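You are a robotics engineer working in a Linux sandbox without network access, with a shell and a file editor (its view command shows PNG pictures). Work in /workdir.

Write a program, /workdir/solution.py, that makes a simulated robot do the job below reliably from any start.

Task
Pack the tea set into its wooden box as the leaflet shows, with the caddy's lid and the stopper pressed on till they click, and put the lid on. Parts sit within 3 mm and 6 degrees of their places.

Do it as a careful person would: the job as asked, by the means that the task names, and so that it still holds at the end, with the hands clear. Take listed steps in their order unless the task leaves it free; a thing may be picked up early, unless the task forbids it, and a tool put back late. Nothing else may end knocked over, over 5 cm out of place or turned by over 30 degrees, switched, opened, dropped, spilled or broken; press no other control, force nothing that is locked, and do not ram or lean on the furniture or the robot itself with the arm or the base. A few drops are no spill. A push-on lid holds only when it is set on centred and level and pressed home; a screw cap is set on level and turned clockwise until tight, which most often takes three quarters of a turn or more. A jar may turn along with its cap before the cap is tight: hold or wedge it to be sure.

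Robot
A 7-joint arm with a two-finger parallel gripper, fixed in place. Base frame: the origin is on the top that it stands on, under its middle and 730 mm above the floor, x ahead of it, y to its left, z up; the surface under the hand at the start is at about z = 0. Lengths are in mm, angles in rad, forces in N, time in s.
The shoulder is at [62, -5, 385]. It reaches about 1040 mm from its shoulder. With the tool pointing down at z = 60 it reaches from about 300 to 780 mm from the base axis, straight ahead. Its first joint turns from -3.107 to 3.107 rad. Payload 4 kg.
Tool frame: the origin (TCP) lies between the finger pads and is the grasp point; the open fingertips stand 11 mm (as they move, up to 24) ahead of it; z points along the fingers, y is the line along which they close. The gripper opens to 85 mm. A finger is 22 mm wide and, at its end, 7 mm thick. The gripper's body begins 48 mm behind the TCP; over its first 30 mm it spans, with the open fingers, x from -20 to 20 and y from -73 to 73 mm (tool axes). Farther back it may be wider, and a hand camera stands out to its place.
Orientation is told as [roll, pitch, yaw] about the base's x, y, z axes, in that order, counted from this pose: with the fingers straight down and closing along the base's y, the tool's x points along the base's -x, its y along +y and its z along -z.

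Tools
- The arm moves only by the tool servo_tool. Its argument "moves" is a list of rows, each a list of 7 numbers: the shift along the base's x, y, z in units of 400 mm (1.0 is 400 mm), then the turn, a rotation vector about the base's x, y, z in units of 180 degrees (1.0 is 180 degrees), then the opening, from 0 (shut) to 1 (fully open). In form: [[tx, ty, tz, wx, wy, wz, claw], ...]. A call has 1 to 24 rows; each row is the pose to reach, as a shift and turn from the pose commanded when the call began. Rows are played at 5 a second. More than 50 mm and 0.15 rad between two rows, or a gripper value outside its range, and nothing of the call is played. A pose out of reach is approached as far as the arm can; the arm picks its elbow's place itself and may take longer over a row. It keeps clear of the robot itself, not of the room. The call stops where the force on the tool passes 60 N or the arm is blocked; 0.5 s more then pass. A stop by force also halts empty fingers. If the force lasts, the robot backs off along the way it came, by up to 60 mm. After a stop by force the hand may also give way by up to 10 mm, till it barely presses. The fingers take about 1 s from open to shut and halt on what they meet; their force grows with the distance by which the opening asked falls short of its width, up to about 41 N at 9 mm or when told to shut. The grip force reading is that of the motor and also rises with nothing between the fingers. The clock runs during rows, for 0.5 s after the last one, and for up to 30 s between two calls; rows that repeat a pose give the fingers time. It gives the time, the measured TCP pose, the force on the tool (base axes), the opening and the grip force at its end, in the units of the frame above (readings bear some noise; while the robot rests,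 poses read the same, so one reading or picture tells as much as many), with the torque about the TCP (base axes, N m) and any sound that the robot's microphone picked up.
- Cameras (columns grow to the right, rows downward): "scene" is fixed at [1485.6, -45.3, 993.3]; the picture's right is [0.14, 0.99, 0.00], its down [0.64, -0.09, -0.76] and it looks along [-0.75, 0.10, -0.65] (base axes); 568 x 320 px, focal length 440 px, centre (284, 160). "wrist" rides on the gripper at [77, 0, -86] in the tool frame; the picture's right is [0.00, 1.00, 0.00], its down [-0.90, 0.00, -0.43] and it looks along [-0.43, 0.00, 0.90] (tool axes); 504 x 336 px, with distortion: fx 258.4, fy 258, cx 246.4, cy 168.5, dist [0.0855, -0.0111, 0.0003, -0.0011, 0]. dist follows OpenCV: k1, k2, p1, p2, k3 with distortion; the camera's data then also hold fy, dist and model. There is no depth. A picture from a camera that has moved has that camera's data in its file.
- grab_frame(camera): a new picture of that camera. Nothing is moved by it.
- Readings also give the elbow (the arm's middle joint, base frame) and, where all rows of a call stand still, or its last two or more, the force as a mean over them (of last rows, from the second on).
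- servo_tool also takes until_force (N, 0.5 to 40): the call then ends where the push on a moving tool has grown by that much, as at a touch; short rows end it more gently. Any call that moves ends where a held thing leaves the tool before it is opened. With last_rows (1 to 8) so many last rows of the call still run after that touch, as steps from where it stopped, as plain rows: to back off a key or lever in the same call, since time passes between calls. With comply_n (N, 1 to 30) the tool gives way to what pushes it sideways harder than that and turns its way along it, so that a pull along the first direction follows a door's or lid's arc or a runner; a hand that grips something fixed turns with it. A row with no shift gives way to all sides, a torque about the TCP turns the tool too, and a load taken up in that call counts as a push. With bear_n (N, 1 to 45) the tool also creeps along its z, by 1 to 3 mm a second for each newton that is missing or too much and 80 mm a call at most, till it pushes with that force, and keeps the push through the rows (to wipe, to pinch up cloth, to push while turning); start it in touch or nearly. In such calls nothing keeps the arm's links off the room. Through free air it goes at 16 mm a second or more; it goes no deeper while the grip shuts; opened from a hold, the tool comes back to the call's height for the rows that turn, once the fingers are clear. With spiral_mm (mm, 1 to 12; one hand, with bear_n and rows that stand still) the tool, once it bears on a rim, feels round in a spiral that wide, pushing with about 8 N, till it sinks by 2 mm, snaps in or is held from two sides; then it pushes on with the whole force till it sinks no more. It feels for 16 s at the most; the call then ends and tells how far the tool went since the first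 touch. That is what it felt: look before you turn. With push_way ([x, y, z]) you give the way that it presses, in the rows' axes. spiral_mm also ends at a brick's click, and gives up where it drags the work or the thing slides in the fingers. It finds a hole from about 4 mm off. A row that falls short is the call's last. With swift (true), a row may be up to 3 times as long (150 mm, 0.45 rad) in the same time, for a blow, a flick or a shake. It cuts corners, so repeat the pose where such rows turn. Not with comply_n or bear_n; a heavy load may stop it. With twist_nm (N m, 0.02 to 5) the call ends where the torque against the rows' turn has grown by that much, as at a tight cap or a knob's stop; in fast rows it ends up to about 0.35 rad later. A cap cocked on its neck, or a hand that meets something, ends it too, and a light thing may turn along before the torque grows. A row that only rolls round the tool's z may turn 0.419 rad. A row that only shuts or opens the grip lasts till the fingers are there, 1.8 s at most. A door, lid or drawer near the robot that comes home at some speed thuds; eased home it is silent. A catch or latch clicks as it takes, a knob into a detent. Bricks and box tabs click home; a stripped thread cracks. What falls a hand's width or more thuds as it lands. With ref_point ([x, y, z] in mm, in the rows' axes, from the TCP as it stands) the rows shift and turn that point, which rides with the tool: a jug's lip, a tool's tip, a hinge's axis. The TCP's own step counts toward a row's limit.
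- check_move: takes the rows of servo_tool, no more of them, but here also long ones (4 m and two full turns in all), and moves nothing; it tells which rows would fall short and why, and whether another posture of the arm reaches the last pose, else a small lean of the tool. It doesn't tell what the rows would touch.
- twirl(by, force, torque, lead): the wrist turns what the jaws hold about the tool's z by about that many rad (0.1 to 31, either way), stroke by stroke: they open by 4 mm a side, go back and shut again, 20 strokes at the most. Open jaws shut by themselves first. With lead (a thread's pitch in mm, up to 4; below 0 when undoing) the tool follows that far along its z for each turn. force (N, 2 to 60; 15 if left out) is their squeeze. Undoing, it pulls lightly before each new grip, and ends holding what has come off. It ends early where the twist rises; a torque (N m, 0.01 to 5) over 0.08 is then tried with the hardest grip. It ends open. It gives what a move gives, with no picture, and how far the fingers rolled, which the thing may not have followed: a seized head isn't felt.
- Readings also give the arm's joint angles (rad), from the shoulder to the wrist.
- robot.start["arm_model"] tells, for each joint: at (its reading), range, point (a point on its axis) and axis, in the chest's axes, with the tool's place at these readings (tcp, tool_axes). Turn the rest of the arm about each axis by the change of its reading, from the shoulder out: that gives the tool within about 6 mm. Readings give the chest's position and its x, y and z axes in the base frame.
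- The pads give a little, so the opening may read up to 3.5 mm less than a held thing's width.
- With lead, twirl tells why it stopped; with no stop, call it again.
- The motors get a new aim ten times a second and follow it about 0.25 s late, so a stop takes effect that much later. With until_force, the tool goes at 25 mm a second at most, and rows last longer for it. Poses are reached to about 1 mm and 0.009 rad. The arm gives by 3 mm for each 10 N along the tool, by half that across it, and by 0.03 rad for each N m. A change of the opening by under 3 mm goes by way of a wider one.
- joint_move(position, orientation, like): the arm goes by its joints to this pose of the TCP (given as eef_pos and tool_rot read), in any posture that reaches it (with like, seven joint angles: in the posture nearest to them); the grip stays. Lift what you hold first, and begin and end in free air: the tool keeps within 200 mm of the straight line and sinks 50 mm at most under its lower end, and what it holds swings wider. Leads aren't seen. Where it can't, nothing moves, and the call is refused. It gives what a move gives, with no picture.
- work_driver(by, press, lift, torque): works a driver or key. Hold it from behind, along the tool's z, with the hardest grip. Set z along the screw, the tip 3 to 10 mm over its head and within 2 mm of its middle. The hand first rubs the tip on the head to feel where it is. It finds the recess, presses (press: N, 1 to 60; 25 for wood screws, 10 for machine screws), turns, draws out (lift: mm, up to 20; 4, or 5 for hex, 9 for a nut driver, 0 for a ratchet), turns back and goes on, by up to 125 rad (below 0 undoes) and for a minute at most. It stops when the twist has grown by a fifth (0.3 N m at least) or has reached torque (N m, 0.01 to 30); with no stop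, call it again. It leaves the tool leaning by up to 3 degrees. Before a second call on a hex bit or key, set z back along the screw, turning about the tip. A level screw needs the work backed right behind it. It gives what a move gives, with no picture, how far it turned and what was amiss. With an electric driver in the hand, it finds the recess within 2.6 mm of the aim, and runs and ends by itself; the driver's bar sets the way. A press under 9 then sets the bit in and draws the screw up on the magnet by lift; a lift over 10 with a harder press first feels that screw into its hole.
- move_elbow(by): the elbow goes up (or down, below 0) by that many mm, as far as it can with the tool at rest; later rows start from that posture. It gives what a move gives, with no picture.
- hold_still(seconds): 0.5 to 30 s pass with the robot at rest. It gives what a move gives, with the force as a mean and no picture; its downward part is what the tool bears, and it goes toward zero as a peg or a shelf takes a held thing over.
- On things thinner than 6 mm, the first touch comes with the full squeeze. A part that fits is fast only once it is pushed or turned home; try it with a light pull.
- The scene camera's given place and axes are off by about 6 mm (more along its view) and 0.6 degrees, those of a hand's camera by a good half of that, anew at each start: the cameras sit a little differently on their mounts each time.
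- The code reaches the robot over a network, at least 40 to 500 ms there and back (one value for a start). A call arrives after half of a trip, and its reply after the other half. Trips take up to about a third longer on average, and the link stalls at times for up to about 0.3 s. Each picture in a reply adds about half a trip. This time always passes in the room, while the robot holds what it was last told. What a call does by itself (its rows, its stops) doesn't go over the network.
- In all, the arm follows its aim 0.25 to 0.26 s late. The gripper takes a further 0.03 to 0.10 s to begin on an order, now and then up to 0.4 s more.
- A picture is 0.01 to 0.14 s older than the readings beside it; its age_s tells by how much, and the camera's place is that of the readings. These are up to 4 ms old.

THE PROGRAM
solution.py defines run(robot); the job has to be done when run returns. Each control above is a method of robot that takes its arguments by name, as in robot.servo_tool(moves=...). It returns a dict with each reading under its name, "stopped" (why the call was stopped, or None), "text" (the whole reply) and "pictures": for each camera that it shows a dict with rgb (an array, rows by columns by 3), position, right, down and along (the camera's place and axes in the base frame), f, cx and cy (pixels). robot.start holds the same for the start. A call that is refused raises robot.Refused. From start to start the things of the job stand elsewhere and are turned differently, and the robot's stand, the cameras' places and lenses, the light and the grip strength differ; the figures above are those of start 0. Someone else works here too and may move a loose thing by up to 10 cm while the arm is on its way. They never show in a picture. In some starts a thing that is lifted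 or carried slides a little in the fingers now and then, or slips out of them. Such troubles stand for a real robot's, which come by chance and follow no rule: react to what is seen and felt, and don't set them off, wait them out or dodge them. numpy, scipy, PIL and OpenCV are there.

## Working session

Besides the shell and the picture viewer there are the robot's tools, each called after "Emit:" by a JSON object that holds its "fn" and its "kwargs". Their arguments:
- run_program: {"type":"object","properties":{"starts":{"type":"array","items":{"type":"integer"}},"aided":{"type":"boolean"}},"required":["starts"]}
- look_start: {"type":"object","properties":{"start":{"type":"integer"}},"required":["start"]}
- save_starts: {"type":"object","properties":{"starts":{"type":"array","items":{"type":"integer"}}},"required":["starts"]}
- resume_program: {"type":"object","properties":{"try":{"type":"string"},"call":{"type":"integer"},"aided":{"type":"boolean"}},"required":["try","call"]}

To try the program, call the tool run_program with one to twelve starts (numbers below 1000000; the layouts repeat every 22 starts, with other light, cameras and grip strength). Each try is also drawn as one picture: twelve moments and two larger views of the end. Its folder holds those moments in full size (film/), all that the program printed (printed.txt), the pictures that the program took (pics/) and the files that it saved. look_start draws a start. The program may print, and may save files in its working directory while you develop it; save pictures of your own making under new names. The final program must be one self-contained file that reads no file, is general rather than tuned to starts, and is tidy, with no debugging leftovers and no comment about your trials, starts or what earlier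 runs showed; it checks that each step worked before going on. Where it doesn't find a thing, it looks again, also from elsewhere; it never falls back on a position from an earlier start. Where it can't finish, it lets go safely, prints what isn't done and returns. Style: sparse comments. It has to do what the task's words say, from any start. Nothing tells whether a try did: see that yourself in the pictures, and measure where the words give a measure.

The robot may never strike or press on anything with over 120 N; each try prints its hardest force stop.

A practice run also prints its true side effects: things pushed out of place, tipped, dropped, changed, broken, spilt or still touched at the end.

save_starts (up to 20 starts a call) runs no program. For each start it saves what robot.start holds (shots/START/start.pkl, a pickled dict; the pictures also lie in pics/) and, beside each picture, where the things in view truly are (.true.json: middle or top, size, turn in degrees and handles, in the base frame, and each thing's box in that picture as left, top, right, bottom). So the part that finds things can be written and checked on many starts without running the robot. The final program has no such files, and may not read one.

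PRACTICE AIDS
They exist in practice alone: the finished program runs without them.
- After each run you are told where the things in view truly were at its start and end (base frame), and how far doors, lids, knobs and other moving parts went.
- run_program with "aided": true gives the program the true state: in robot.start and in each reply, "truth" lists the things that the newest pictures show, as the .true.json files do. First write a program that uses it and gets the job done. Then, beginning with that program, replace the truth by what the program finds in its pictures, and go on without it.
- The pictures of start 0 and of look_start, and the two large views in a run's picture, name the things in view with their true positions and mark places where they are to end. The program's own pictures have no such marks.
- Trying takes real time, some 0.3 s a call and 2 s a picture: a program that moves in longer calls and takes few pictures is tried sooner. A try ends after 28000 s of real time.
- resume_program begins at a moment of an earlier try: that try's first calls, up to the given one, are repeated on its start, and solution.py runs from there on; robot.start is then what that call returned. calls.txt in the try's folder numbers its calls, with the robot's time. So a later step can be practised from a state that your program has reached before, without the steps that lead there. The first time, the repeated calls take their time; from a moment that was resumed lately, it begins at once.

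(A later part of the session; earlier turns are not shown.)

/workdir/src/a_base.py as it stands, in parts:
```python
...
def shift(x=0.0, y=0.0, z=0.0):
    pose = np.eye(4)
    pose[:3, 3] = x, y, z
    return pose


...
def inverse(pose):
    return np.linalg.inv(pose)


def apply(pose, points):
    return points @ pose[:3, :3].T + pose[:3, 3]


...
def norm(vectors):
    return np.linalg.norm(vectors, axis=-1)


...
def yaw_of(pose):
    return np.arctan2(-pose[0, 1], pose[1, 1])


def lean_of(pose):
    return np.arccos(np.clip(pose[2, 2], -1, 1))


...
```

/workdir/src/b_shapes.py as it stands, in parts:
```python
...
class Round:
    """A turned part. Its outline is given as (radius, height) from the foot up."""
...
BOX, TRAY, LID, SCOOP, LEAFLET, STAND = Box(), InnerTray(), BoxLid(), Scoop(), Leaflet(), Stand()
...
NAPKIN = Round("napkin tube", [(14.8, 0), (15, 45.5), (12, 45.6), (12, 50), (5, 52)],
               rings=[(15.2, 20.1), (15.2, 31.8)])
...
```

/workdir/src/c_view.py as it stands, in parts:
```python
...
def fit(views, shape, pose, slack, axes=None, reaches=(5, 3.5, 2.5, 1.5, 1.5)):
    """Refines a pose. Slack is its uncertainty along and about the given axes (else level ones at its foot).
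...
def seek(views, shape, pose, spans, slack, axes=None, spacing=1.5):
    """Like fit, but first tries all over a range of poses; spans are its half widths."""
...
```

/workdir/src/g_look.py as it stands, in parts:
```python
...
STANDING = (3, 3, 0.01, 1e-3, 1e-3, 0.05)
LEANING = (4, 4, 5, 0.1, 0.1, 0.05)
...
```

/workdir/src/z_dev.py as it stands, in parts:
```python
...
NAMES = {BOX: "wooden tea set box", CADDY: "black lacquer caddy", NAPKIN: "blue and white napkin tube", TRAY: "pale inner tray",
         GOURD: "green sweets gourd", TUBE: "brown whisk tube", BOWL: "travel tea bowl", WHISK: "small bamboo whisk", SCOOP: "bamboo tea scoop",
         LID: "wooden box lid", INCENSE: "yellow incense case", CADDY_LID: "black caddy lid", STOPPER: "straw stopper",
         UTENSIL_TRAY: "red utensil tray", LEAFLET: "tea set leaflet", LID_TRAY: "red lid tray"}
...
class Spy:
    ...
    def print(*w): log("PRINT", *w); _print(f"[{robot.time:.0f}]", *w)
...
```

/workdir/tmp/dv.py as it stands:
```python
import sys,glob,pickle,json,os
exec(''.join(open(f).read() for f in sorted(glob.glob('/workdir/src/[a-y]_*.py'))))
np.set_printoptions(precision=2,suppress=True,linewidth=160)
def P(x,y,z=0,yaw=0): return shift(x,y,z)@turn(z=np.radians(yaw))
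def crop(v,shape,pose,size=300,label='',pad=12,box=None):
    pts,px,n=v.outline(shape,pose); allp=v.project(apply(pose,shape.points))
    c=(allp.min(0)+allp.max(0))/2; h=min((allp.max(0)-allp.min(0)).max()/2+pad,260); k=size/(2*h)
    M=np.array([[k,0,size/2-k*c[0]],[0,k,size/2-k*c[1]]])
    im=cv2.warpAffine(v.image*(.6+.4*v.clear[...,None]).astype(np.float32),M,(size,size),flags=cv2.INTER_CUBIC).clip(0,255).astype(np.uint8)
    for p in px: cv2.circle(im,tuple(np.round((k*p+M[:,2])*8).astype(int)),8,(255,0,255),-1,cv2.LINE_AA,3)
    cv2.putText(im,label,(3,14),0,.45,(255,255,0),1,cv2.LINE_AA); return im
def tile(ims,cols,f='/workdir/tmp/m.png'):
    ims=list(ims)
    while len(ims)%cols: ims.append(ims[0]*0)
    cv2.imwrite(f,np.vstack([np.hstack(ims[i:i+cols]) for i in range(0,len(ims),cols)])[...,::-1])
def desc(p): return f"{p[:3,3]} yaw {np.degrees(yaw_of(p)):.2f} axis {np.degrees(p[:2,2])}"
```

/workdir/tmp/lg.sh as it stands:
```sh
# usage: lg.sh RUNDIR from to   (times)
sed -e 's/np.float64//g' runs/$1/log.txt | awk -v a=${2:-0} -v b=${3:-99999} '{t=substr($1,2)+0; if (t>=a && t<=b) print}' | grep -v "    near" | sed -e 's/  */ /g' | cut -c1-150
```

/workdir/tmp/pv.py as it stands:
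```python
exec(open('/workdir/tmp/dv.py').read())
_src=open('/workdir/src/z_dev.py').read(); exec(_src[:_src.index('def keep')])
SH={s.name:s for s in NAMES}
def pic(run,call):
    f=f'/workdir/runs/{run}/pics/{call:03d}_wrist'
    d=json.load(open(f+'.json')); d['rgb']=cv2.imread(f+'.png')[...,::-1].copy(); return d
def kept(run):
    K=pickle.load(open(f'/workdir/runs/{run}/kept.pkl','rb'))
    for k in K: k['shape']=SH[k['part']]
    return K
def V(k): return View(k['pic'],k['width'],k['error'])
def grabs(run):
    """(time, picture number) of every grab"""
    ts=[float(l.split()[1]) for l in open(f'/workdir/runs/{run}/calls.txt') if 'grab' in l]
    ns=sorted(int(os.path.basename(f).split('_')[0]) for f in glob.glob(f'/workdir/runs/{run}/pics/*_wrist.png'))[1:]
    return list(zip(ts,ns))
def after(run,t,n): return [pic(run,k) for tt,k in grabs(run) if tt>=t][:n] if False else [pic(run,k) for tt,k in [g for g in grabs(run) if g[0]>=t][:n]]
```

```bash
cd /workdir; sh tmp/lg.sh 022_start3 1250 1483 | grep -v ELBOW; echo; sh tmp/lg.sh 022_start1 1560 1600; for s in 5 8 10 11 12 16 18 20 21; do echo "== $s"; awk '/grip box lid/{f=1} f' runs/022_start$s/log.txt | grep -E "watch|touch" | sed -e 's/  */ /g' | cut -c1-100; done
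```

```text
[1254 #766] track box lid [ 3.36 0.4 -0. -0.18] 0.94
[1254 #766] truth-est [ 0.91 -0.29 0.5 ] tilt 0 0.0
[1254 #766] loosened box lid [ 46.11 390.29 4. ] 0.94 [ 46.01 390.35 3.77] 0.11 0.95
[1254 #766] grip box lid 9.72 7 [41.66 49.59 0.01]
[1264 #772] seen [ 0.27 -0.42 -0. ] 0.81
[1268 #775] seen [ 0.29 -0.04 0. ] 0.87
[1272 #778] gripped 28.1 26.4 [ 0.76 -0.05 -0.01] 0.7
[1273 #780] watch [-0.66 -0.69 -0.25 0.04 -0.04 0. ] 0.81
[1273 #780] truth-est [1.21 1.24 0.46] tilt 0 0.1
[1278 #783] watch [-0.02 -0.01 -0.17 -0.21 0.18 0. ] 0.87
[1278 #783] truth-est [1.29 1.2 0.15] tilt 0 0.6
[1280 #786] watch [-0.06 0.08 -0.06 0.01 -0.01 0. ] 0.88
[1280 #786] truth-est [1.55 0.77 0.07] tilt 0 0.2
[1288 #793] touch [0. 0.] [-0.49 0.51 6.43 -0.15 -0.38 0.03] False
[1289 #795] watch [-0.85 -0.83 -1.94 -0.4 0.34 -0. ] 0.56
[1289 #795] truth-est [1.79 1.62 1.73] tilt 0 0.5
[1294 #799] touch [1.4 0. ] [ 1.66 -1.21 4.16 -0.12 0.18 0.1 ] False
[1295 #801] watch [ 0.12 -0.02 0.04 0.28 -0.24 -0. ] 0.43
[1295 #801] truth-est [1.77 1.27 1.6 ] tilt 0 0.2
[1295 #801] PRINT Trying again: the box lid slid in the fingers.
[1320 #817] track box [-0.16 -0.1 -0. -0.06] 0.99
[1320 #817] track box [ 0.01 0.02 -0. 0. ] 1.0
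[1329 #825] track box lid [ 1.6 -0.85 0. -6.95] 0.51
[1329 #825] truth-est [0.52 0.6 1.5 ] tilt 1 0.0
[1329 #825] find box lid [((1.25), 48.0, 389.0), ((0.51), 118.0, 281.0), ((0.47), -24.0, 501.0)]
[1329 #825] loosened box lid [ 47.83 389.31 4.4 ] 0.86 [ 48.01 389. 6. ] 1.3 0.94
[1329 #825] grip box lid 9.72 7 [32.37 49.53 0.02]
[1341 #831] seen [ 0.37 -0.28 0. ] 0.6
[1345 #835] seen [0.59 0.66 0. ] 0.47
[1350 #840] gripped 28.2 26.7 [-0.3 1.66 -0.41] 0.47
[1352 #842] watch [-0.23 -0.17 3.24 -1.04 1.65 -0.01] 0.57
[1352 #842] truth-est [ 1.12 -1.64 -1.99] tilt 1 2.0
[1356 #845] watch [ 2.35 1.34 -1.61 3.9 -3.3 0.04] 0.61
[1356 #845] truth-est [ 0.17 -0.53 -1.65] tilt 1 5.1
[1359 #848] watch [ 0.33 -0.44 -0.41 0.27 -0.23 0. ] 0.6
[1359 #848] truth-est [-0.33 -0.64 -0.34] tilt 4 0.3
[1366 #855] touch [0. 0.] [ 0.35 -0.27 6.64 -0.13 -0.01 -0.2 ] False
[1367 #857] watch [ 0.38 0.37 -0.73 3.07 -2.61 0.03] 0.6
[1367 #857] truth-est [0.55 0.15 0.4 ] tilt 0 4.0
[1375 #864] touch [1.4 0. ] [2.58 0.8 5.48 0.09 0.23 0.09] False
[1376 #866] watch [ 0.25 0.05 0.3 -0.05 0.04 0. ] 0.55
[1376 #866] truth-est [0.43 0.4 0.08] tilt 0 0.2
[1383 #873] touch [-1.4 0. ] [-1.91 -0.62 5.81 0.14 0.34 0.11] False
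[1384 #875] watch [ 1.94 2.02 0.91 3.49 -2.94 -0.01] 0.58
[1384 #875] truth-est [-0.34 -0.71 -0.84] tilt 0 4.4
[1390 #880] touch [0.7 1.2] [-0.81 0.17 6.43 0.07 0.18 0.07] False
[1390 #882] watch [ 1.25 1.28 0.06 3.88 -3.26 0.01] 0.5
[1390 #882] truth-est [-0.78 -0.34 -1.22] tilt 0 5.0
[1400 #891] touch [-0.7 -1.2] [-0.33 -0.41 8.04 -0.02 -0. 0.17] False
[1401 #893] watch [-2.28 -1.76 -1.66 -0.64 0.54 -0. ] 0.41
[1401 #893] truth-est [-0.92 -0.42 -1.02] tilt 1 0.1
[1401 #893] PRINT Trying again: the box lid slid in the fingers.
[1425 #909] track box [ 0.25 0.24 -0. 0.04] 1.0
[1425 #909] track box [ 0.01 -0. -0. -0. ] 1.0
[1434 #916] track box lid [-1.68 1.17 0. -6.41] 0.42
[1434 #916] truth-est [ 0.14 -0.13 5.5 ] tilt 3 0.0
[1434 #916] find box lid [((1.0), 45.0, 392.0), ((0.49), 99.0, 271.0), ((0.39), -11.0, 513.0)]
[1434 #916] loosened box lid [ 44.87 392.17 4.41] 0.6 [ 44.89 391.22 8.86] 2.65 0.96
[1434 #916] grip box lid 9.71 7 [23.91 49.57 2.65]
[1446 #922] seen [ 0.35 -0.34 -0. ] 0.9
[1451 #927] seen [ 1.07 -0.49 0. ] 0.78
[1456 #931] gripped 28.1 26.7 [ 1.03 0.1 -0.12] 0.8
[1457 #933] watch [-1.14 -0.6 0.08 0.2 -0.45 0.01] 0.81
[1457 #933] truth-est [1.16 1.44 0.33] tilt 3 2.2
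[1462 #936] watch [-0.16 0.04 -0.13 -0.22 0.19 0. ] 0.72
[1462 #936] truth-est [0.68 1. 0.19] tilt 1 0.4
[1464 #939] watch [ 0.72 0.88 0.06 -0.04 0.03 0. ] 0.74
[1464 #939] truth-est [-0.71 0.28 0.26] tilt 0 0.4
[1472 #946] touch [0. 0.] [ 0.54 -0.35 -0.25 0.1 0.15 0.06] False
[1482 #955] track box lid [-1.04 -0.7 -0. 0.21] 0.96
[1482 #955] truth-est [1.32 0.45 0.5 ] tilt 0 0.0
[1482 #955] loosened box lid [296.69 158.54 128. ] 0.96 [296.62 158.51 127.64] 0.09 0.96
[1482 #955] placed box lid [-1.04 -0.7 -0. 0. -0. 0.21] 0.96
[1483 #956] PRINT The tea set is packed and the lid is on.
[1483 #956] cpu 228.72 lowest elbow 414.1

[1560 #898] track box [-0.11 -0.17 0. -0.07] 0.98
[1560 #898] track box [0.01 0. 0. 0.01] 0.98
[1570 #905] track box lid [0.5 0.86 0. 0.12] 0.86
[1570 #905] truth-est [0.23 0.42 0.5 ] tilt 0 0.0
[1570 #905] loosened box lid [155.78 327.59 4. ] 0.86 [155.92 327.51 5.26] 0.57 0.92
[1570 #905] grip box lid 9.71 7 [42.37 39.72 0.01]
[1582 #911] seen [ 0.32 -0.69 -0. ] 0.74
[1586 #913] seen [ 0.59 -0.21 -0. ] 0.82
[1592 #917] gripped 27.9 36.2 [ 0.49 -0.28 0.01] 0.77
[1594 #919] watch [ 0.08 0.03 -0.07 0.05 -0.06 0. ] 0.67
[1594 #919] truth-est [-0.11 1.17 0.91] tilt 0 0.1
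[1599 #922] watch [-1.54 -1.08 -2.79 -0.59 0.71 0. ] 0.45
[1599 #922] truth-est [-0.39 0.38 -0.85] tilt 0 0.3
[1599 #922] PRINT Trying again: the box lid slid in the fingers.
== 5
[912 #616] watch [-0.77 -0.68 -0.18 -0.2 0.19 -0. ] 0.85
[918 #620] watch [ 0.75 1.23 0.74 0.51 -0.38 -0. ] 0.8
[920 #623] watch [-0.22 -0.4 -0.25 -0.23 0.18 0. ] 0.83
[925 #626] touch [0. 0.] [ 0.38 -0.08 0.27 -0.32 0.04 -0.02] False
== 8
[1383 #735] watch [-0.21 -0. 0.19 -0.15 0.15 0. ] 0.7
[1388 #738] watch [-0.07 -0.07 -0.14 -0.15 0.16 -0. ] 0.81
[1392 #741] watch [ 0.32 0.24 0.19 0.15 -0.15 -0. ] 0.79
[1402 #748] touch [0. 0.] [ 0.03 -0.85 0.18 0.27 -0.05 -0.35] False
== 10
[1326 #635] watch [-0.01 1.11 0.12 0.15 -0. 0. ] 0.86
[1339 #640] watch [-0.05 0.44 -0.17 0. 0. 0. ] 0.84
[1343 #643] watch [-0.06 0.03 0. 0.1 -0.01 0. ] 0.86
[1351 #647] touch [0. 0.] [ 0.25 0.47 0.12 -0.07 -0.01 -0.03] False
== 11
[1223 #705] watch [ 0.2 -0. -0.44 -0.17 0.21 0. ] 0.8
[1228 #708] watch [ 0.26 0.36 0.19 0.04 -0.03 -0. ] 0.84
[1231 #711] watch [ 0.02 -0.03 -0.03 -0.04 0.02 -0. ] 0.78
[1241 #718] touch [0. 0.] [ 0.44 0.31 -0.34 -0.35 0.13 -0.25] False
== 12
[829 #583] watch [ 0.28 -0.08 -0.27 -0.03 -0.03 -0. ] 0.89
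[835 #587] watch [ 0.1 0.08 -0.03 -0.15 0.12 0. ] 0.88
[838 #590] watch [-0.06 0.09 0.09 0. -0. -0. ] 0.85
[845 #597] touch [0. 0.] [-0.58 0.05 -0.44 0.28 -0.23 -0.16] False
== 16
[1083 #673] watch [-0.02 -0.04 -0.16 -0.17 0.16 0. ] 0.72
[1088 #676] watch [-0.2 0.11 0.15 0.1 -0.1 0. ] 0.8
[1090 #679] watch [-0.28 -0.34 -0.23 -0.13 0.12 0. ] 0.74
[1098 #686] touch [0. 0.] [-0.44 1.2 1.77 0.24 0.23 0.11] False
== 18
[1195 #642] watch [-0.62 -0.76 -0.29 -0.25 0.23 0. ] 0.86
[1200 #645] watch [ 0.8 0.94 0.58 0.39 -0.37 -0. ] 0.77
[1203 #648] watch [-0.06 0.01 -0.05 -0.06 0.05 0. ] 0.82
[1214 #655] touch [0. 0.] [ 0.19 -0.11 0.05 0. -0.02 0.05] False
== 20
[1138 #689] watch [ 0.34 -0.1 -0.05 -0.12 0.13 0. ] 0.79
[1143 #692] watch [-0.22 -0.16 0.15 0.06 -0.05 0. ] 0.87
[1146 #695] watch [-0.06 0.05 0.06 0.02 -0.02 0. ] 0.82
[1155 #702] touch [0. 0.] [-0.19 0.48 -0.45 0.11 -0.24 -0.23] False
== 21
[979 #622] watch [ 0.02 0.09 -0.06 0.07 -0.09 0. ] 0.74
[983 #625] watch [ 0.1 0.21 0.15 0.04 -0.05 0. ] 0.78
[986 #628] watch [ 0.04 -0.08 -0. -0.02 0.02 0. ] 0.8
[992 #632] touch [0. 0.] [ 0. -0.27 -0.43 0.34 -0.03 -0.11] False
```

```bash
cd /workdir; cat > tmp/ly.py <<'E'
exec(open('/workdir/tmp/pv.py').read())
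for run in sys.argv[1].split(','):
    K=kept(run); print('==',run)
    for k in K:
        if k['part']==sys.argv[2] and k['tag'] in('hand','gripped','hover','track'):
            t=k['truth'][NAMES[k['shape']]]; b=k['truth'][NAMES[BOX]]
            print(round(k['time']),k['tag'],'true yaw',t['yaw'],'tilt',t['tilt'],'est',round(np.degrees(yaw_of(k['pose'])),1),'box',b['yaw'],t['centre'])
E
python3 tmp/ly.py 022_start3,022_start1 "box lid"
```

```text
== 022_start3
1254 track true yaw 131.0 tilt 0 est 131.7 box 139.0 [47.0, 390.0, 21.0]
1254 track true yaw 131.0 tilt 0 est 131.7 box 139.0 [47.0, 390.0, 21.0]
1264 hover true yaw 131.0 tilt 0 est 131.3 box 139.0 [47.0, 390.0, 21.0]
1268 hover true yaw 131.0 tilt 0 est 131.7 box 139.0 [47.0, 390.0, 21.0]
1272 gripped true yaw 131.0 tilt 0 est 131.6 box 139.0 [47.0, 390.0, 21.0]
1273 hand true yaw 131.0 tilt 0 est 131.6 box 139.0 [46.0, 390.0, 37.0]
1278 hand true yaw 139.0 tilt 0 est 139.5 box 139.0 [298.0, 162.0, 187.0]
1280 hand true yaw 139.0 tilt 0 est 139.6 box 139.0 [299.0, 160.0, 163.0]
1289 hand true yaw 135.0 tilt 0 est 139.6 box 139.0 [298.0, 161.0, 159.0]
1295 hand true yaw 134.0 tilt 0 est 139.7 box 139.0 [302.0, 160.0, 161.0]
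1329 track true yaw 122.0 tilt 1 est 124.7 box 139.0 [49.0, 390.0, 22.0]
1329 track true yaw 122.0 tilt 1 est 124.7 box 139.0 [49.0, 390.0, 22.0]
1341 hover true yaw 122.0 tilt 1 est 122.0 box 139.0 [49.0, 390.0, 22.0]
1345 hover true yaw 122.0 tilt 1 est 122.5 box 139.0 [49.0, 390.0, 22.0]
1350 gripped true yaw 122.0 tilt 1 est 122.0 box 139.0 [49.0, 390.0, 22.0]
1352 hand true yaw 122.0 tilt 1 est 122.0 box 139.0 [48.0, 389.0, 39.0]
1356 hand true yaw 135.0 tilt 1 est 139.4 box 139.0 [299.0, 158.0, 182.0]
1359 hand true yaw 135.0 tilt 4 est 139.3 box 139.0 [296.0, 158.0, 163.0]
1367 hand true yaw 134.0 tilt 0 est 139.3 box 139.0 [298.0, 158.0, 159.0]
1376 hand true yaw 134.0 tilt 0 est 139.6 box 139.0 [301.0, 161.0, 160.0]
1384 hand true yaw 133.0 tilt 0 est 139.6 box 139.0 [295.0, 159.0, 160.0]
1390 hand true yaw 132.0 tilt 0 est 139.6 box 139.0 [296.0, 159.0, 159.0]
1401 hand true yaw 132.0 tilt 1 est 139.6 box 139.0 [295.0, 158.0, 158.0]
1434 track true yaw 114.0 tilt 3 est 115.5 box 139.0 [46.0, 392.0, 26.0]
1434 track true yaw 114.0 tilt 3 est 115.5 box 139.0 [46.0, 392.0, 26.0]
1446 hover true yaw 114.0 tilt 3 est 113.6 box 139.0 [46.0, 392.0, 26.0]
1451 hover true yaw 114.0 tilt 3 est 113.8 box 139.0 [46.0, 392.0, 26.0]
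1456 gripped true yaw 114.0 tilt 3 est 113.8 box 139.0 [46.0, 393.0, 26.0]
1457 hand true yaw 114.0 tilt 3 est 113.7 box 139.0 [47.0, 391.0, 42.0]
1462 hand true yaw 139.0 tilt 1 est 139.5 box 139.0 [298.0, 159.0, 186.0]
1464 hand true yaw 140.0 tilt 0 est 140.0 box 139.0 [298.0, 159.0, 164.0]
1482 track true yaw 140.0 tilt 0 est 139.8 box 139.0 [298.0, 159.0, 145.0]
1482 track true yaw 140.0 tilt 0 est 139.8 box 139.0 [298.0, 159.0, 145.0]
== 022_start1
1570 track true yaw 132.0 tilt 0 est 132.4 box 130.0 [156.0, 328.0, 21.0]
1570 track true yaw 132.0 tilt 0 est 132.4 box 130.0 [156.0, 328.0, 21.0]
1582 hover true yaw 132.0 tilt 0 est 132.0 box 130.0 [156.0, 328.0, 21.0]
1586 hover true yaw 132.0 tilt 0 est 132.3 box 130.0 [156.0, 328.0, 21.0]
1592 gripped true yaw 133.0 tilt 0 est 132.4 box 130.0 [156.0, 328.0, 21.0]
1594 hand true yaw 133.0 tilt 0 est 132.3 box 130.0 [157.0, 328.0, 37.0]
1599 hand true yaw 133.0 tilt 0 est 129.5 box 130.0 [390.0, 116.0, 184.0]
1636 track true yaw 138.0 tilt 0 est 137.6 box 130.0 [155.0, 329.0, 21.0]
1636 track true yaw 138.0 tilt 0 est 137.6 box 130.0 [155.0, 329.0, 21.0]
1648 hover true yaw 138.0 tilt 0 est 137.4 box 130.0 [155.0, 329.0, 21.0]
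1651 hover true yaw 138.0 tilt 0 est 137.6 box 130.0 [155.0, 329.0, 21.0]
1657 gripped true yaw 138.0 tilt 0 est 138.0 box 130.0 [155.0, 329.0, 21.0]
1659 hand true yaw 138.0 tilt 0 est 138.1 box 130.0 [155.0, 330.0, 39.0]
1664 hand true yaw 130.0 tilt 0 est 129.6 box 130.0 [389.0, 114.0, 184.0]
1667 hand true yaw 130.0 tilt 0 est 129.6 box 130.0 [391.0, 114.0, 162.0]
1690 track true yaw 130.0 tilt 0 est 129.7 box 130.0 [392.0, 116.0, 145.0]
1690 track true yaw 130.0 tilt 0 est 129.7 box 130.0 [392.0, 116.0, 145.0]
```

```bash
cd /workdir; cat > tmp/ly2.py <<'E'
exec(open('/workdir/tmp/pv.py').read())
for run in sorted(glob.glob('/workdir/runs/019*')+glob.glob('/workdir/runs/022*')):
    run=os.path.basename(run); K=kept(run); out=[]
    for k in K:
        if k['part']!='box lid': continue
        v=V(k); t=k['truth'][NAMES[LID]]
        if k['tag']=='gripped': ih=inverse(v.tool)@k['pose']
        if k['tag']=='hand':
            pose,s=seek([v],LID,v.tool@ih,(0,0,8,0,0.05,0.1),(1.5,1,3,1e-3,0.03,0.05),v.tool)
            ih=inverse(v.tool)@pose; c=np.array(t['centre'])-apply(pose,np.array([0,0,16.5]))
            dy=(t['yaw']-np.degrees(yaw_of(pose))+90)%180-90; do=(t['yaw']-np.degrees(yaw_of(k['pose']))+90)%180-90
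            out.append(f"{s:.2f} yaw {dy:.1f}({do:.1f}) lean {np.degrees(lean_of(pose)):.1f}/{t['tilt']} {c.round(1)}")
    print(run,' | '.join(out))
E
python3 tmp/ly2.py | sed -e 's/  */ /g'
```

```text
019_start0 0.81 yaw -0.1(-0.2) lean 0.1/0 [-0.9 -0.3 -0.6] | 0.88 yaw 0.5(0.2) lean 0.3/0 [-0.2 0.2 -1.3] | 0.80 yaw 0.2(0.2) lean 0.8/0 [0.3 0.3 0.1]
019_start10 
019_start13 0.82 yaw -0.3(-0.4) lean 0.2/0 [0.1 0.6 0.9] | 0.84 yaw -0.0(-0.1) lean 0.4/0 [-0.4 0.6 1. ] | 0.86 yaw -0.1(-0.1) lean 0.4/0 [-0.3 0.4 0.4]
019_start15 0.79 yaw -1.0(-0.0) lean 0.1/0 [0.9 0.1 0.6] | 0.84 yaw -0.2(-0.1) lean 0.2/0 [1. 0.5 0.7] | 0.84 yaw -0.7(-0.1) lean 0.1/0 [0.5 0.1 0.5]
019_start17 0.78 yaw -0.2(-0.6) lean 0.1/0 [0.1 1.3 0.5] | 0.86 yaw -0.4(-0.3) lean 0.5/0 [-0.8 0.2 0.2] | 0.87 yaw 0.3(-0.2) lean 0.4/0 [-0.9 0. 0.3]
019_start19 0.80 yaw -0.2(-0.1) lean 0.1/0 [ 0.4 -0.1 -0.6] | 0.73 yaw 0.1(0.2) lean 0.7/0 [0.9 0.7 0.3] | 0.85 yaw -0.4(-0.2) lean 0.3/0 [1.4 0.5 0.1]
019_start3 0.69 yaw 0.8(-0.4) lean 0.3/0 [-0.9 1. 0.9] | 0.78 yaw 0.0(-0.9) lean 0.1/0 [-0.2 0.7 -0.2] | 0.75 yaw -0.0(-0.9) lean 0.2/0 [-0.4 0.1 -0.7]
019_start4 0.79 yaw -0.6(-0.7) lean 0.3/0 [-0.1 0.6 -0.7] | 0.72 yaw 0.3(-0.0) lean 0.4/0 [-1.2 0.3 -0.3] | 0.78 yaw 0.4(0.1) lean 0.0/0 [-0.6 0.9 -0.1]
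019_start5 
019_start6 0.83 yaw -0.3(-0.1) lean 0.6/0 [ 0.2 -1.2 -0.5] | 0.84 yaw -0.0(-0.0) lean 0.2/0 [ 0.1 -0.2 -0.2] | 0.89 yaw 0.2(-0.1) lean 0.2/0 [ 0.2 -0.4 0.6]
019_start7 
019_start9 0.80 yaw -0.3(-0.3) lean 0.0/0 [-0. 1. -0.2] | 0.82 yaw 0.3(0.5) lean 0.3/0 [0.7 0.3 0.2] | 0.83 yaw 0.3(0.5) lean 0.3/0 [0.6 0.1 0.2]
022_start1 0.77 yaw -0.5(0.7) lean 0.1/0 [0.3 1.1 1.1] | 0.85 yaw 0.4(3.5) lean 0.6/0 [ 0.3 -0.1 0.6] | 0.84 yaw -0.2(-0.1) lean 0.1/0 [-0. 0.3 -0.4] | 0.83 yaw 0.2(0.4) lean 0.2/0 [-0.6 0.7 0.5] | 0.87 yaw 0.3(0.4) lean 0.1/0 [-0.6 0.8 0.3]
022_start10 0.85 yaw -0.0(0.1) lean 0.2/0 [-0.3 -0.2 -0.4] | 0.86 yaw -0.1(0.1) lean 0.5/1 [-0. -0.2 -0.2] | 0.84 yaw 0.4(0.6) lean 0.5/0 [-0. -0.1 -0.2]
022_start11 0.89 yaw -0.0(0.3) lean 0.2/0 [1.2 0.6 0.9] | 0.84 yaw -0.5(-0.2) lean 0.4/0 [0.7 0.8 0.6] | 0.81 yaw -1.0(-0.2) lean 0.3/0 [ 0.3 -0.5 0.7]
022_start12 0.86 yaw -0.0(-0.1) lean 0.0/0 [0.2 0.1 0.6] | 0.85 yaw -0.1(-0.3) lean 0.2/0 [0.6 0.3 0.2] | 0.87 yaw -0.1(-0.2) lean 0.3/0 [0.8 0.2 0.7]
022_start16 0.79 yaw 0.3(0.9) lean 0.1/0 [-1.1 -0.6 0.5] | 0.85 yaw 0.1(0.8) lean 0.3/0 [-0.8 -0.8 0.6] | 0.85 yaw 0.3(0.9) lean 0.3/0 [-1.1 -0.6 0.5]
022_start18 0.81 yaw -0.5(-0.3) lean 0.7/0 [0.8 0.5 1.1] | 0.79 yaw -0.4(-0.1) lean 0.7/1 [-0.4 -0.6 -0.2] | 0.80 yaw -0.4(-0.1) lean 0.5/0 [-0.6 0.1 0. ]
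022_start20 0.81 yaw 0.6(0.7) lean 0.2/0 [-1.1 -0.9 0.6] | 0.83 yaw 0.6(0.8) lean 0.0/0 [-0.7 -0.2 -0.1] | 0.86 yaw -0.4(-0.2) lean 0.1/0 [-0.4 -0.1 0.2]
022_start21 0.71 yaw 0.1(0.4) lean 0.1/0 [-0.6 -0.2 0.4] | 0.88 yaw 0.2(0.6) lean 0.4/0 [-0.3 -0.2 0.6] | 0.92 yaw -0.7(-0.3) lean 0.4/0 [-0.4 -0.3 0.8]
022_start3 0.77 yaw -0.6(-0.6) lean 0.1/0 [0.2 0.3 0.4] | 0.83 yaw -0.4(-0.5) lean 0.3/0 [ 0.5 0.5 -0.5] | 0.81 yaw -0.4(-0.6) lean 0.4/0 [ 0.8 0.1 -0.5] | 0.79 yaw 0.2(-4.6) lean 0.3/0 [ 1. -0.1 0.2] | 0.89 yaw -0.6(-5.7) lean 0.2/0 [ 0.6 0.1 -0.1] | 0.72 yaw -1.0(0.0) lean 1.1/1 [ 1. 0.1 -0.4] | 0.84 yaw -0.4(-4.4) lean 1.5/1 [ 0.5 0.9 -0.6] | 0.90 yaw -0.6(-4.3) lean 3.6/4 [ 0.1 0. -0. ] | 0.81 yaw -0.7(-5.3) lean 0.3/0 [ 0.8 -0. 0.2] | 0.89 yaw -0.1(-5.6) lean 0.2/0 [0.3 0.5 0.2] | 0.80 yaw -0.6(-6.6) lean 0.2/0 [0.5 0.5 0. ] | 0.71 yaw -0.5(-7.6) lean 0.2/0 [ 0.6 0.2 -0.6] | 0.68 yaw -0.1(-7.6) lean 0.9/1 [-0.1 -0.3 -0.4] | 0.75 yaw -0.6(0.3) lean 2.0/3 [0.7 0.5 0. ] | 0.80 yaw -1.3(-0.5) lean 0.1/1 [ 0.6 0. -0.2] | 0.75 yaw -0.8(-0.0) lean 0.5/0 [-0. 0.2 -0. ]
022_start5 0.78 yaw -0.4(-0.5) lean 0.6/0 [0.2 1. 0.5] | 0.83 yaw -0.5(-0.7) lean 0.6/0 [-0.6 -0.2 0.2] | 0.83 yaw -0.8(-0.7) lean 0.4/1 [-1. 0.1 -0.3]
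022_start7 
022_start8 0.75 yaw 0.3(0.2) lean 0.3/0 [0.4 1.8 0.2] | 0.90 yaw -0.0(-0.4) lean 0.3/0 [-0.5 1.6 -0.2] | 0.83 yaw -0.0(-0.4) lean 0.2/0 [0.2 1.1 0.6]
```

```bash
cd /workdir; cat > tmp/np1.py <<'E'
exec(open('/workdir/tmp/pv.py').read())
ims=[]
for s in (7,20,5,8,12,16):
    K=kept(f'022_start{s}'); n=0
    for k in K:
        if k['part']=='napkin tube' and k['tag']=='track' and k['pose'][2,3]>6 and n<2:
            ims.append(crop(V(k),NAPKIN,k['pose'],330,f"{s} {k['time']:.0f}",pad=14)); n+=1
tile(ims,4)
E
python3 tmp/np1.py; grep -h "loosened" runs/022_start*/log.txt | sed -e 's/np.float64//g' | python3 -c "
import sys,re,collections
D=collections.defaultdict(list)
for l in sys.stdin:
    m=re.match(r'.*loosened (.*?) \[(.*?)\] ([\d.]+) \[(.*?)\] ([\d.e-]+) ([\d.]+)',l)
    p=[float(x) for x in m[2].split()];o=[float(x) for x in m[4].split()]
    D[m[1],p[2]>7.5 and m[1]!='scoop' or p[2]>50].append((float(m[3]),round(float(m[6])-float(m[3]),2),round(o[2]-p[2],1),round(float(m[5]))))
for k,v in sorted(D.items()): print(k,len(v),sorted(v,key=lambda x:-x[1])[:6],'min sup',min(x[0] for x in v))
"
```

```text
('bowl', False) 14 [(0.85, 0.13, 2.0, 6), (0.94, 0.01, -0.5, 0), (0.98, 0.01, -0.6, 0), (0.95, 0.01, -0.5, 0), (0.92, 0.01, -0.3, 1), (0.94, 0.0, -0.1, 0)] min sup 0.85
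('bowl', True) 12 [(0.95, 0.01, 0.5, 1), (0.98, 0.0, 0.1, 0), (0.94, 0.0, -0.1, 1), (0.97, 0.0, 0.2, 0), (0.92, 0.0, -0.4, 0), (1.0, 0.0, 0.3, 1)] min sup 0.92
('box lid', False) 16 [(0.6, 0.36, 4.4, 3), (0.82, 0.1, 0.8, 0), (0.83, 0.09, 1.0, 0), (0.86, 0.08, 1.6, 1), (0.86, 0.06, 1.3, 1), (0.87, 0.04, 1.1, 0)] min sup 0.6
('box lid', True) 11 [(0.95, 0.01, -0.2, 0), (0.96, 0.01, -0.7, 0), (0.95, 0.01, 0.1, 0), (0.95, 0.0, -0.4, 0), (0.96, 0.0, 0.1, 0), (0.95, 0.0, 0.5, 0)] min sup 0.94
('caddy', False) 13 [(0.76, 0.12, -1.9, 4), (0.78, 0.07, -1.1, 4), (0.8, 0.07, -1.0, 5), (0.69, 0.07, 0.1, 3), (0.7, 0.06, -1.2, 2), (0.8, 0.05, -1.0, 5)] min sup 0.69
('caddy', True) 12 [(0.84, 0.04, -1.6, 3), (0.88, 0.03, -0.8, 2), (0.8, 0.03, -0.6, 4), (0.79, 0.02, -1.1, 1), (0.74, 0.01, 0.1, 2), (0.79, 0.01, -0.6, 2)] min sup 0.74
('caddy lid', False) 12 [(0.94, 0.01, 0.7, 1), (0.99, 0.01, 0.4, 1), (0.99, 0.01, -0.2, 1), (0.82, 0.01, 1.7, 2), (1.0, 0.0, 0.5, 1), (0.99, 0.0, -0.6, 1)] min sup 0.82
('caddy lid', True) 18 [(0.75, 0.11, 1.2, 3), (0.83, 0.08, 1.0, 6), (0.82, 0.05, -0.7, 4), (0.83, 0.05, 0.3, 4), (0.85, 0.04, -0.1, 4), (0.85, 0.03, -0.4, 4)] min sup 0.75
('gourd', False) 14 [(0.9, 0.02, 0.6, 0), (0.86, 0.01, 0.3, 0), (0.86, 0.01, -0.4, 0), (0.76, 0.01, 0.1, 0), (0.93, 0.0, 0.1, 0), (0.92, 0.0, -0.1, 0)] min sup 0.76
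('gourd', True) 11 [(0.9, 0.03, 0.9, 0), (0.82, 0.02, 0.9, 0), (0.87, 0.02, 1.2, 0), (0.87, 0.01, 0.3, 0), (0.9, 0.01, 0.6, 0), (0.9, 0.01, 0.1, 1)] min sup 0.82
('incense case', False) 11 [(0.95, 0.0, -0.8, 1), (0.98, 0.0, -0.5, 1), (0.99, 0.0, -0.8, 1), (0.99, 0.0, -1.6, 2), (0.98, 0.0, -0.6, 0), (0.96, 0.0, -0.9, 1)] min sup 0.95
('incense case', True) 11 [(0.84, 0.07, 2.4, 4), (0.92, 0.05, 1.2, 3), (0.85, 0.04, 0.5, 0), (0.81, 0.04, 1.7, 4), (0.94, 0.04, -0.1, 3), (0.89, 0.02, 1.2, 6)] min sup 0.81
('inner tray', False) 11 [(0.97, 0.0, 0.2, 0), (0.93, 0.0, -0.3, 0), (0.99, 0.0, 0.1, 1), (0.99, 0.0, -0.1, 1), (0.98, 0.0, -0.2, 0), (0.97, 0.0, -0.1, 0)] min sup 0.93
('inner tray', True) 11 [(0.98, 0.01, 0.0, 0), (0.97, 0.01, -0.2, 0), (0.86, 0.01, -0.5, 0), (0.95, 0.01, -0.1, 0), (0.93, 0.0, -0.1, 0), (0.96, 0.0, -0.1, 0)] min sup 0.86
('napkin tube', False) 12 [(0.69, 0.07, 0.3, 2), (0.79, 0.05, 0.7, 1), (0.78, 0.02, 0.6, 0), (0.73, 0.02, 1.1, 0), (0.78, 0.02, 1.8, 0), (0.81, 0.02, 0.7, 0)] min sup 0.67
('napkin tube', True) 19 [(0.56, 0.17, 1.4, 5), (0.54, 0.15, 2.6, 10), (0.69, 0.11, 2.5, 10), (0.54, 0.11, 1.2, 4), (0.59, 0.09, 1.7, 10), (0.62, 0.09, 1.8, 10)] min sup 0.54
('scoop', False) 11 [(0.91, 0.06, 1.2, 1), (0.91, 0.05, 1.0, 1), (0.91, 0.04, 1.4, 1), (0.87, 0.04, 1.1, 2), (0.85, 0.04, 0.5, 2), (0.9, 0.03, 1.0, 1)] min sup 0.85
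('scoop', True) 11 [(0.72, 0.18, 3.0, 1), (0.72, 0.11, 3.4, 2), (0.79, 0.06, 4.1, 2), (0.84, 0.06, 2.6, 2), (0.81, 0.05, 2.1, 2), (0.81, 0.04, 3.8, 2)] min sup 0.72
('stopper', False) 16 [(0.38, 0.16, -7.4, 5), (0.36, 0.14, -6.9, 5), (0.35, 0.14, -8.4, 3), (0.42, 0.11, -8.7, 5), (0.77, 0.07, 0.2, 1), (0.76, 0.05, -0.1, 2)] min sup 0.35
('stopper', True) 43 [(0.44, 0.24, 4.1, 176), (0.47, 0.22, 2.8, 179), (0.47, 0.21, 5.7, 178), (0.59, 0.21, 4.2, 176), (0.56, 0.19, 2.6, 175), (0.53, 0.19, 2.6, 179)] min sup 0.33
('whisk', False) 11 [(0.83, 0.06, -0.0, 0), (0.86, 0.04, -0.1, 0), (0.86, 0.03, -0.6, 0), (0.89, 0.02, 0.1, 0), (0.85, 0.02, -0.5, 0), (0.9, 0.01, -0.9, 0)] min sup 0.83
('whisk', True) 11 [(0.74, 0.05, 0.9, 5), (0.77, 0.03, 1.0, 3), (0.76, 0.01, 0.6, 0), (0.88, 0.01, 0.5, 0), (0.78, 0.0, 1.6, 2), (0.78, -0.01, -0.1, 1)] min sup 0.74
('whisk tube', False) 12 [(0.89, 0.01, -0.8, 0), (0.94, 0.01, -0.5, 0), (0.98, 0.01, -0.3, 1), (0.92, 0.01, -0.1, 0), (0.92, 0.01, -0.9, 0), (0.95, 0.0, -0.5, 1)] min sup 0.89
('whisk tube', True) 11 [(0.87, 0.07, -0.5, 2), (0.82, 0.06, -0.7, 2), (0.85, 0.04, -0.3, 2), (0.82, 0.03, -0.5, 2), (0.81, 0.02, -0.1, 1), (0.84, 0.01, -0.6, 0)] min sup 0.79
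```

View /workdir/tmp/m.png

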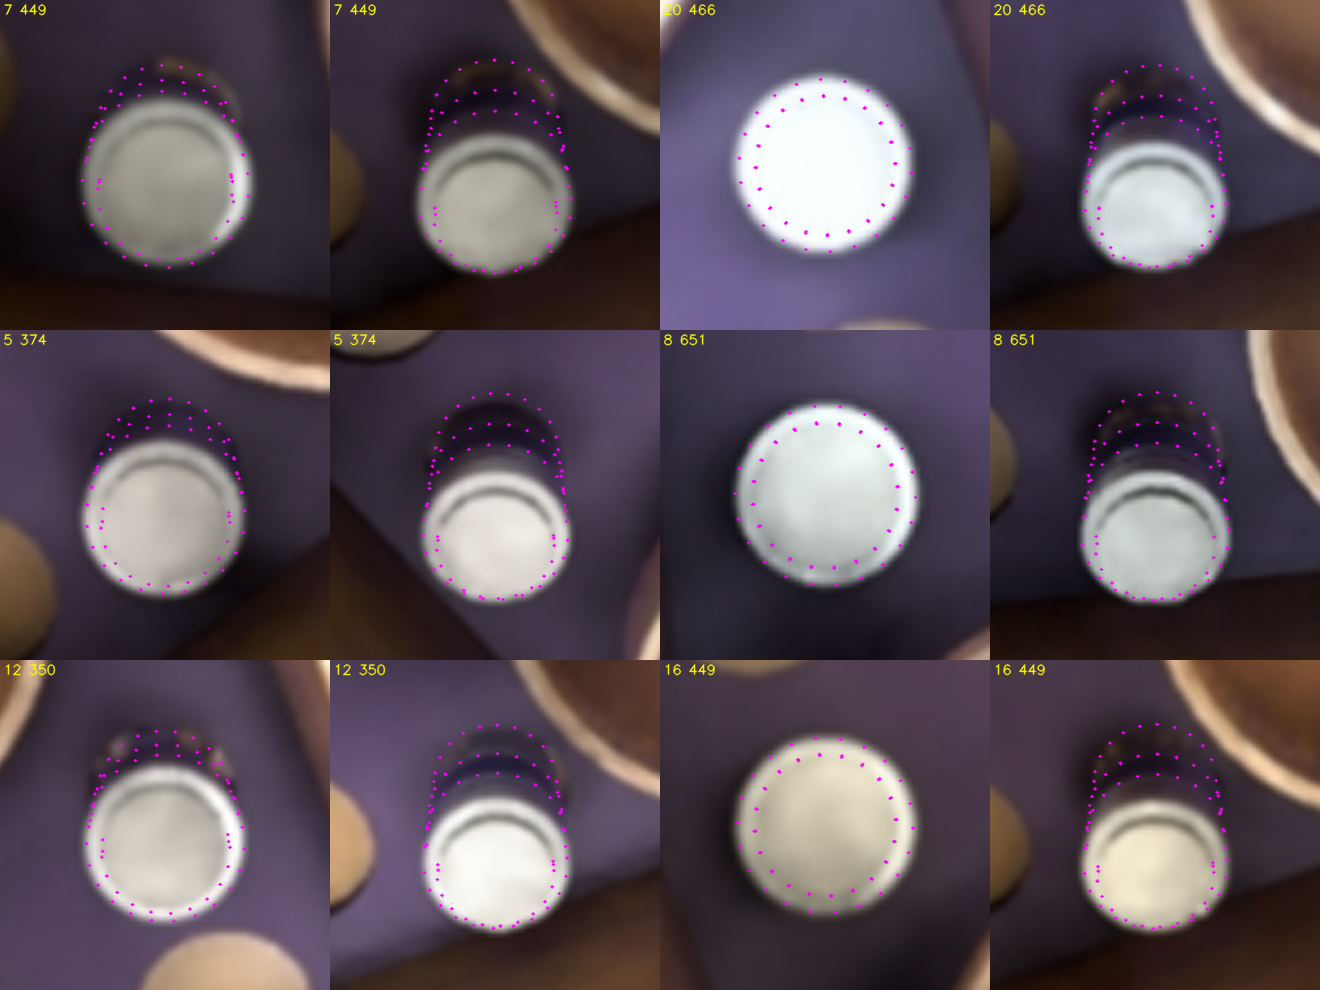

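```bash
cd /workdir; cat > tmp/np2.py <<'E'
exec(open('/workdir/tmp/pv.py').read())
G={}
for run in sorted(glob.glob('/workdir/runs/019*')+glob.glob('/workdir/runs/022*')):
    run=os.path.basename(run); K=kept(run)
    for k in K:
        if k['part']=='napkin tube' and k['tag']=='track': G.setdefault((run,k['time']),[]).append(k)
ol=[(14.8, 0), (15, 45.5), (12, 45.6), (12, 50), (5, 52)]
for name,sh in (('old',NAPKIN),('ring',Round('n',ol,rings=[(15.2, 20.1), (15.2, 31.8),(15,45.6)])),('ring only',Round('n',ol,rings=[(15,45.6)])),('ring2',Round('n',ol,rings=[(15.2, 20.1), (15.2, 31.8),(15,45.6),(12.1,45.7)]))):
    R={True:[],False:[]}
    for (run,t),ks in G.items():
        tr=ks[0]['truth'][NAMES[NAPKIN]]
        if tr['tilt']>1: continue
        vs=[V(k) for k in ks]; p0=shift(*tr['centre'][:2],tr['foot_top_z'][0])
        p,s=seek(vs,sh,p0,(4,4,0,0,0,0),STANDING); o,b=seek(vs,sh,p,(3,3,9,0,0,0),LEANING,spacing=2.0)
        o,b=max((o,b),fit(vs,sh,p,LEANING,reaches=(8, 6, 4, 2.5, 1.5, 1.5)),key=lambda r:r[1])
        R[bool(p0[2,3]>6)].append((s,b-s,norm((p-p0)[:2,3]),np.degrees(lean_of(o))))
    for k,r in R.items():
        r=np.array(r); print(name,'in box' if k else 'outside',len(r),'support',r[:,0].min().round(2),r[:,0].mean().round(2),'gain',np.sort(r[:,1])[-3:],'err',r[:,2].mean().round(2),r[:,2].max().round(2),'lean',r[:,3].max().round(1))
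E
python3 tmp/np2.py
```

```text
old in box 30 support 0.53 0.64 gain [0.14 0.15 0.15] err 0.78 1.43 lean 10.5
old outside 28 support 0.54 0.75 gain [0.05 0.05 0.07] err 0.84 1.8 lean 4.2
ring in box 30 support 0.6 0.71 gain [0.13 0.15 0.17] err 0.71 1.35 lean 10.6
ring outside 28 support 0.61 0.81 gain [0.04 0.05 0.06] err 0.83 1.75 lean 9.2
ring only in box 30 support 0.61 0.74 gain [0.14 0.15 0.17] err 0.71 1.36 lean 9.0
ring only outside 28 support 0.64 0.82 gain [0.05 0.07 0.07] err 0.83 1.74 lean 3.8
ring2 in box 30 support 0.6 0.72 gain [0.11 0.12 0.18] err 0.73 1.36 lean 10.4
ring2 outside 28 support 0.6 0.8 gain [0.03 0.05 0.05] err 0.83 1.72 lean 9.2
```

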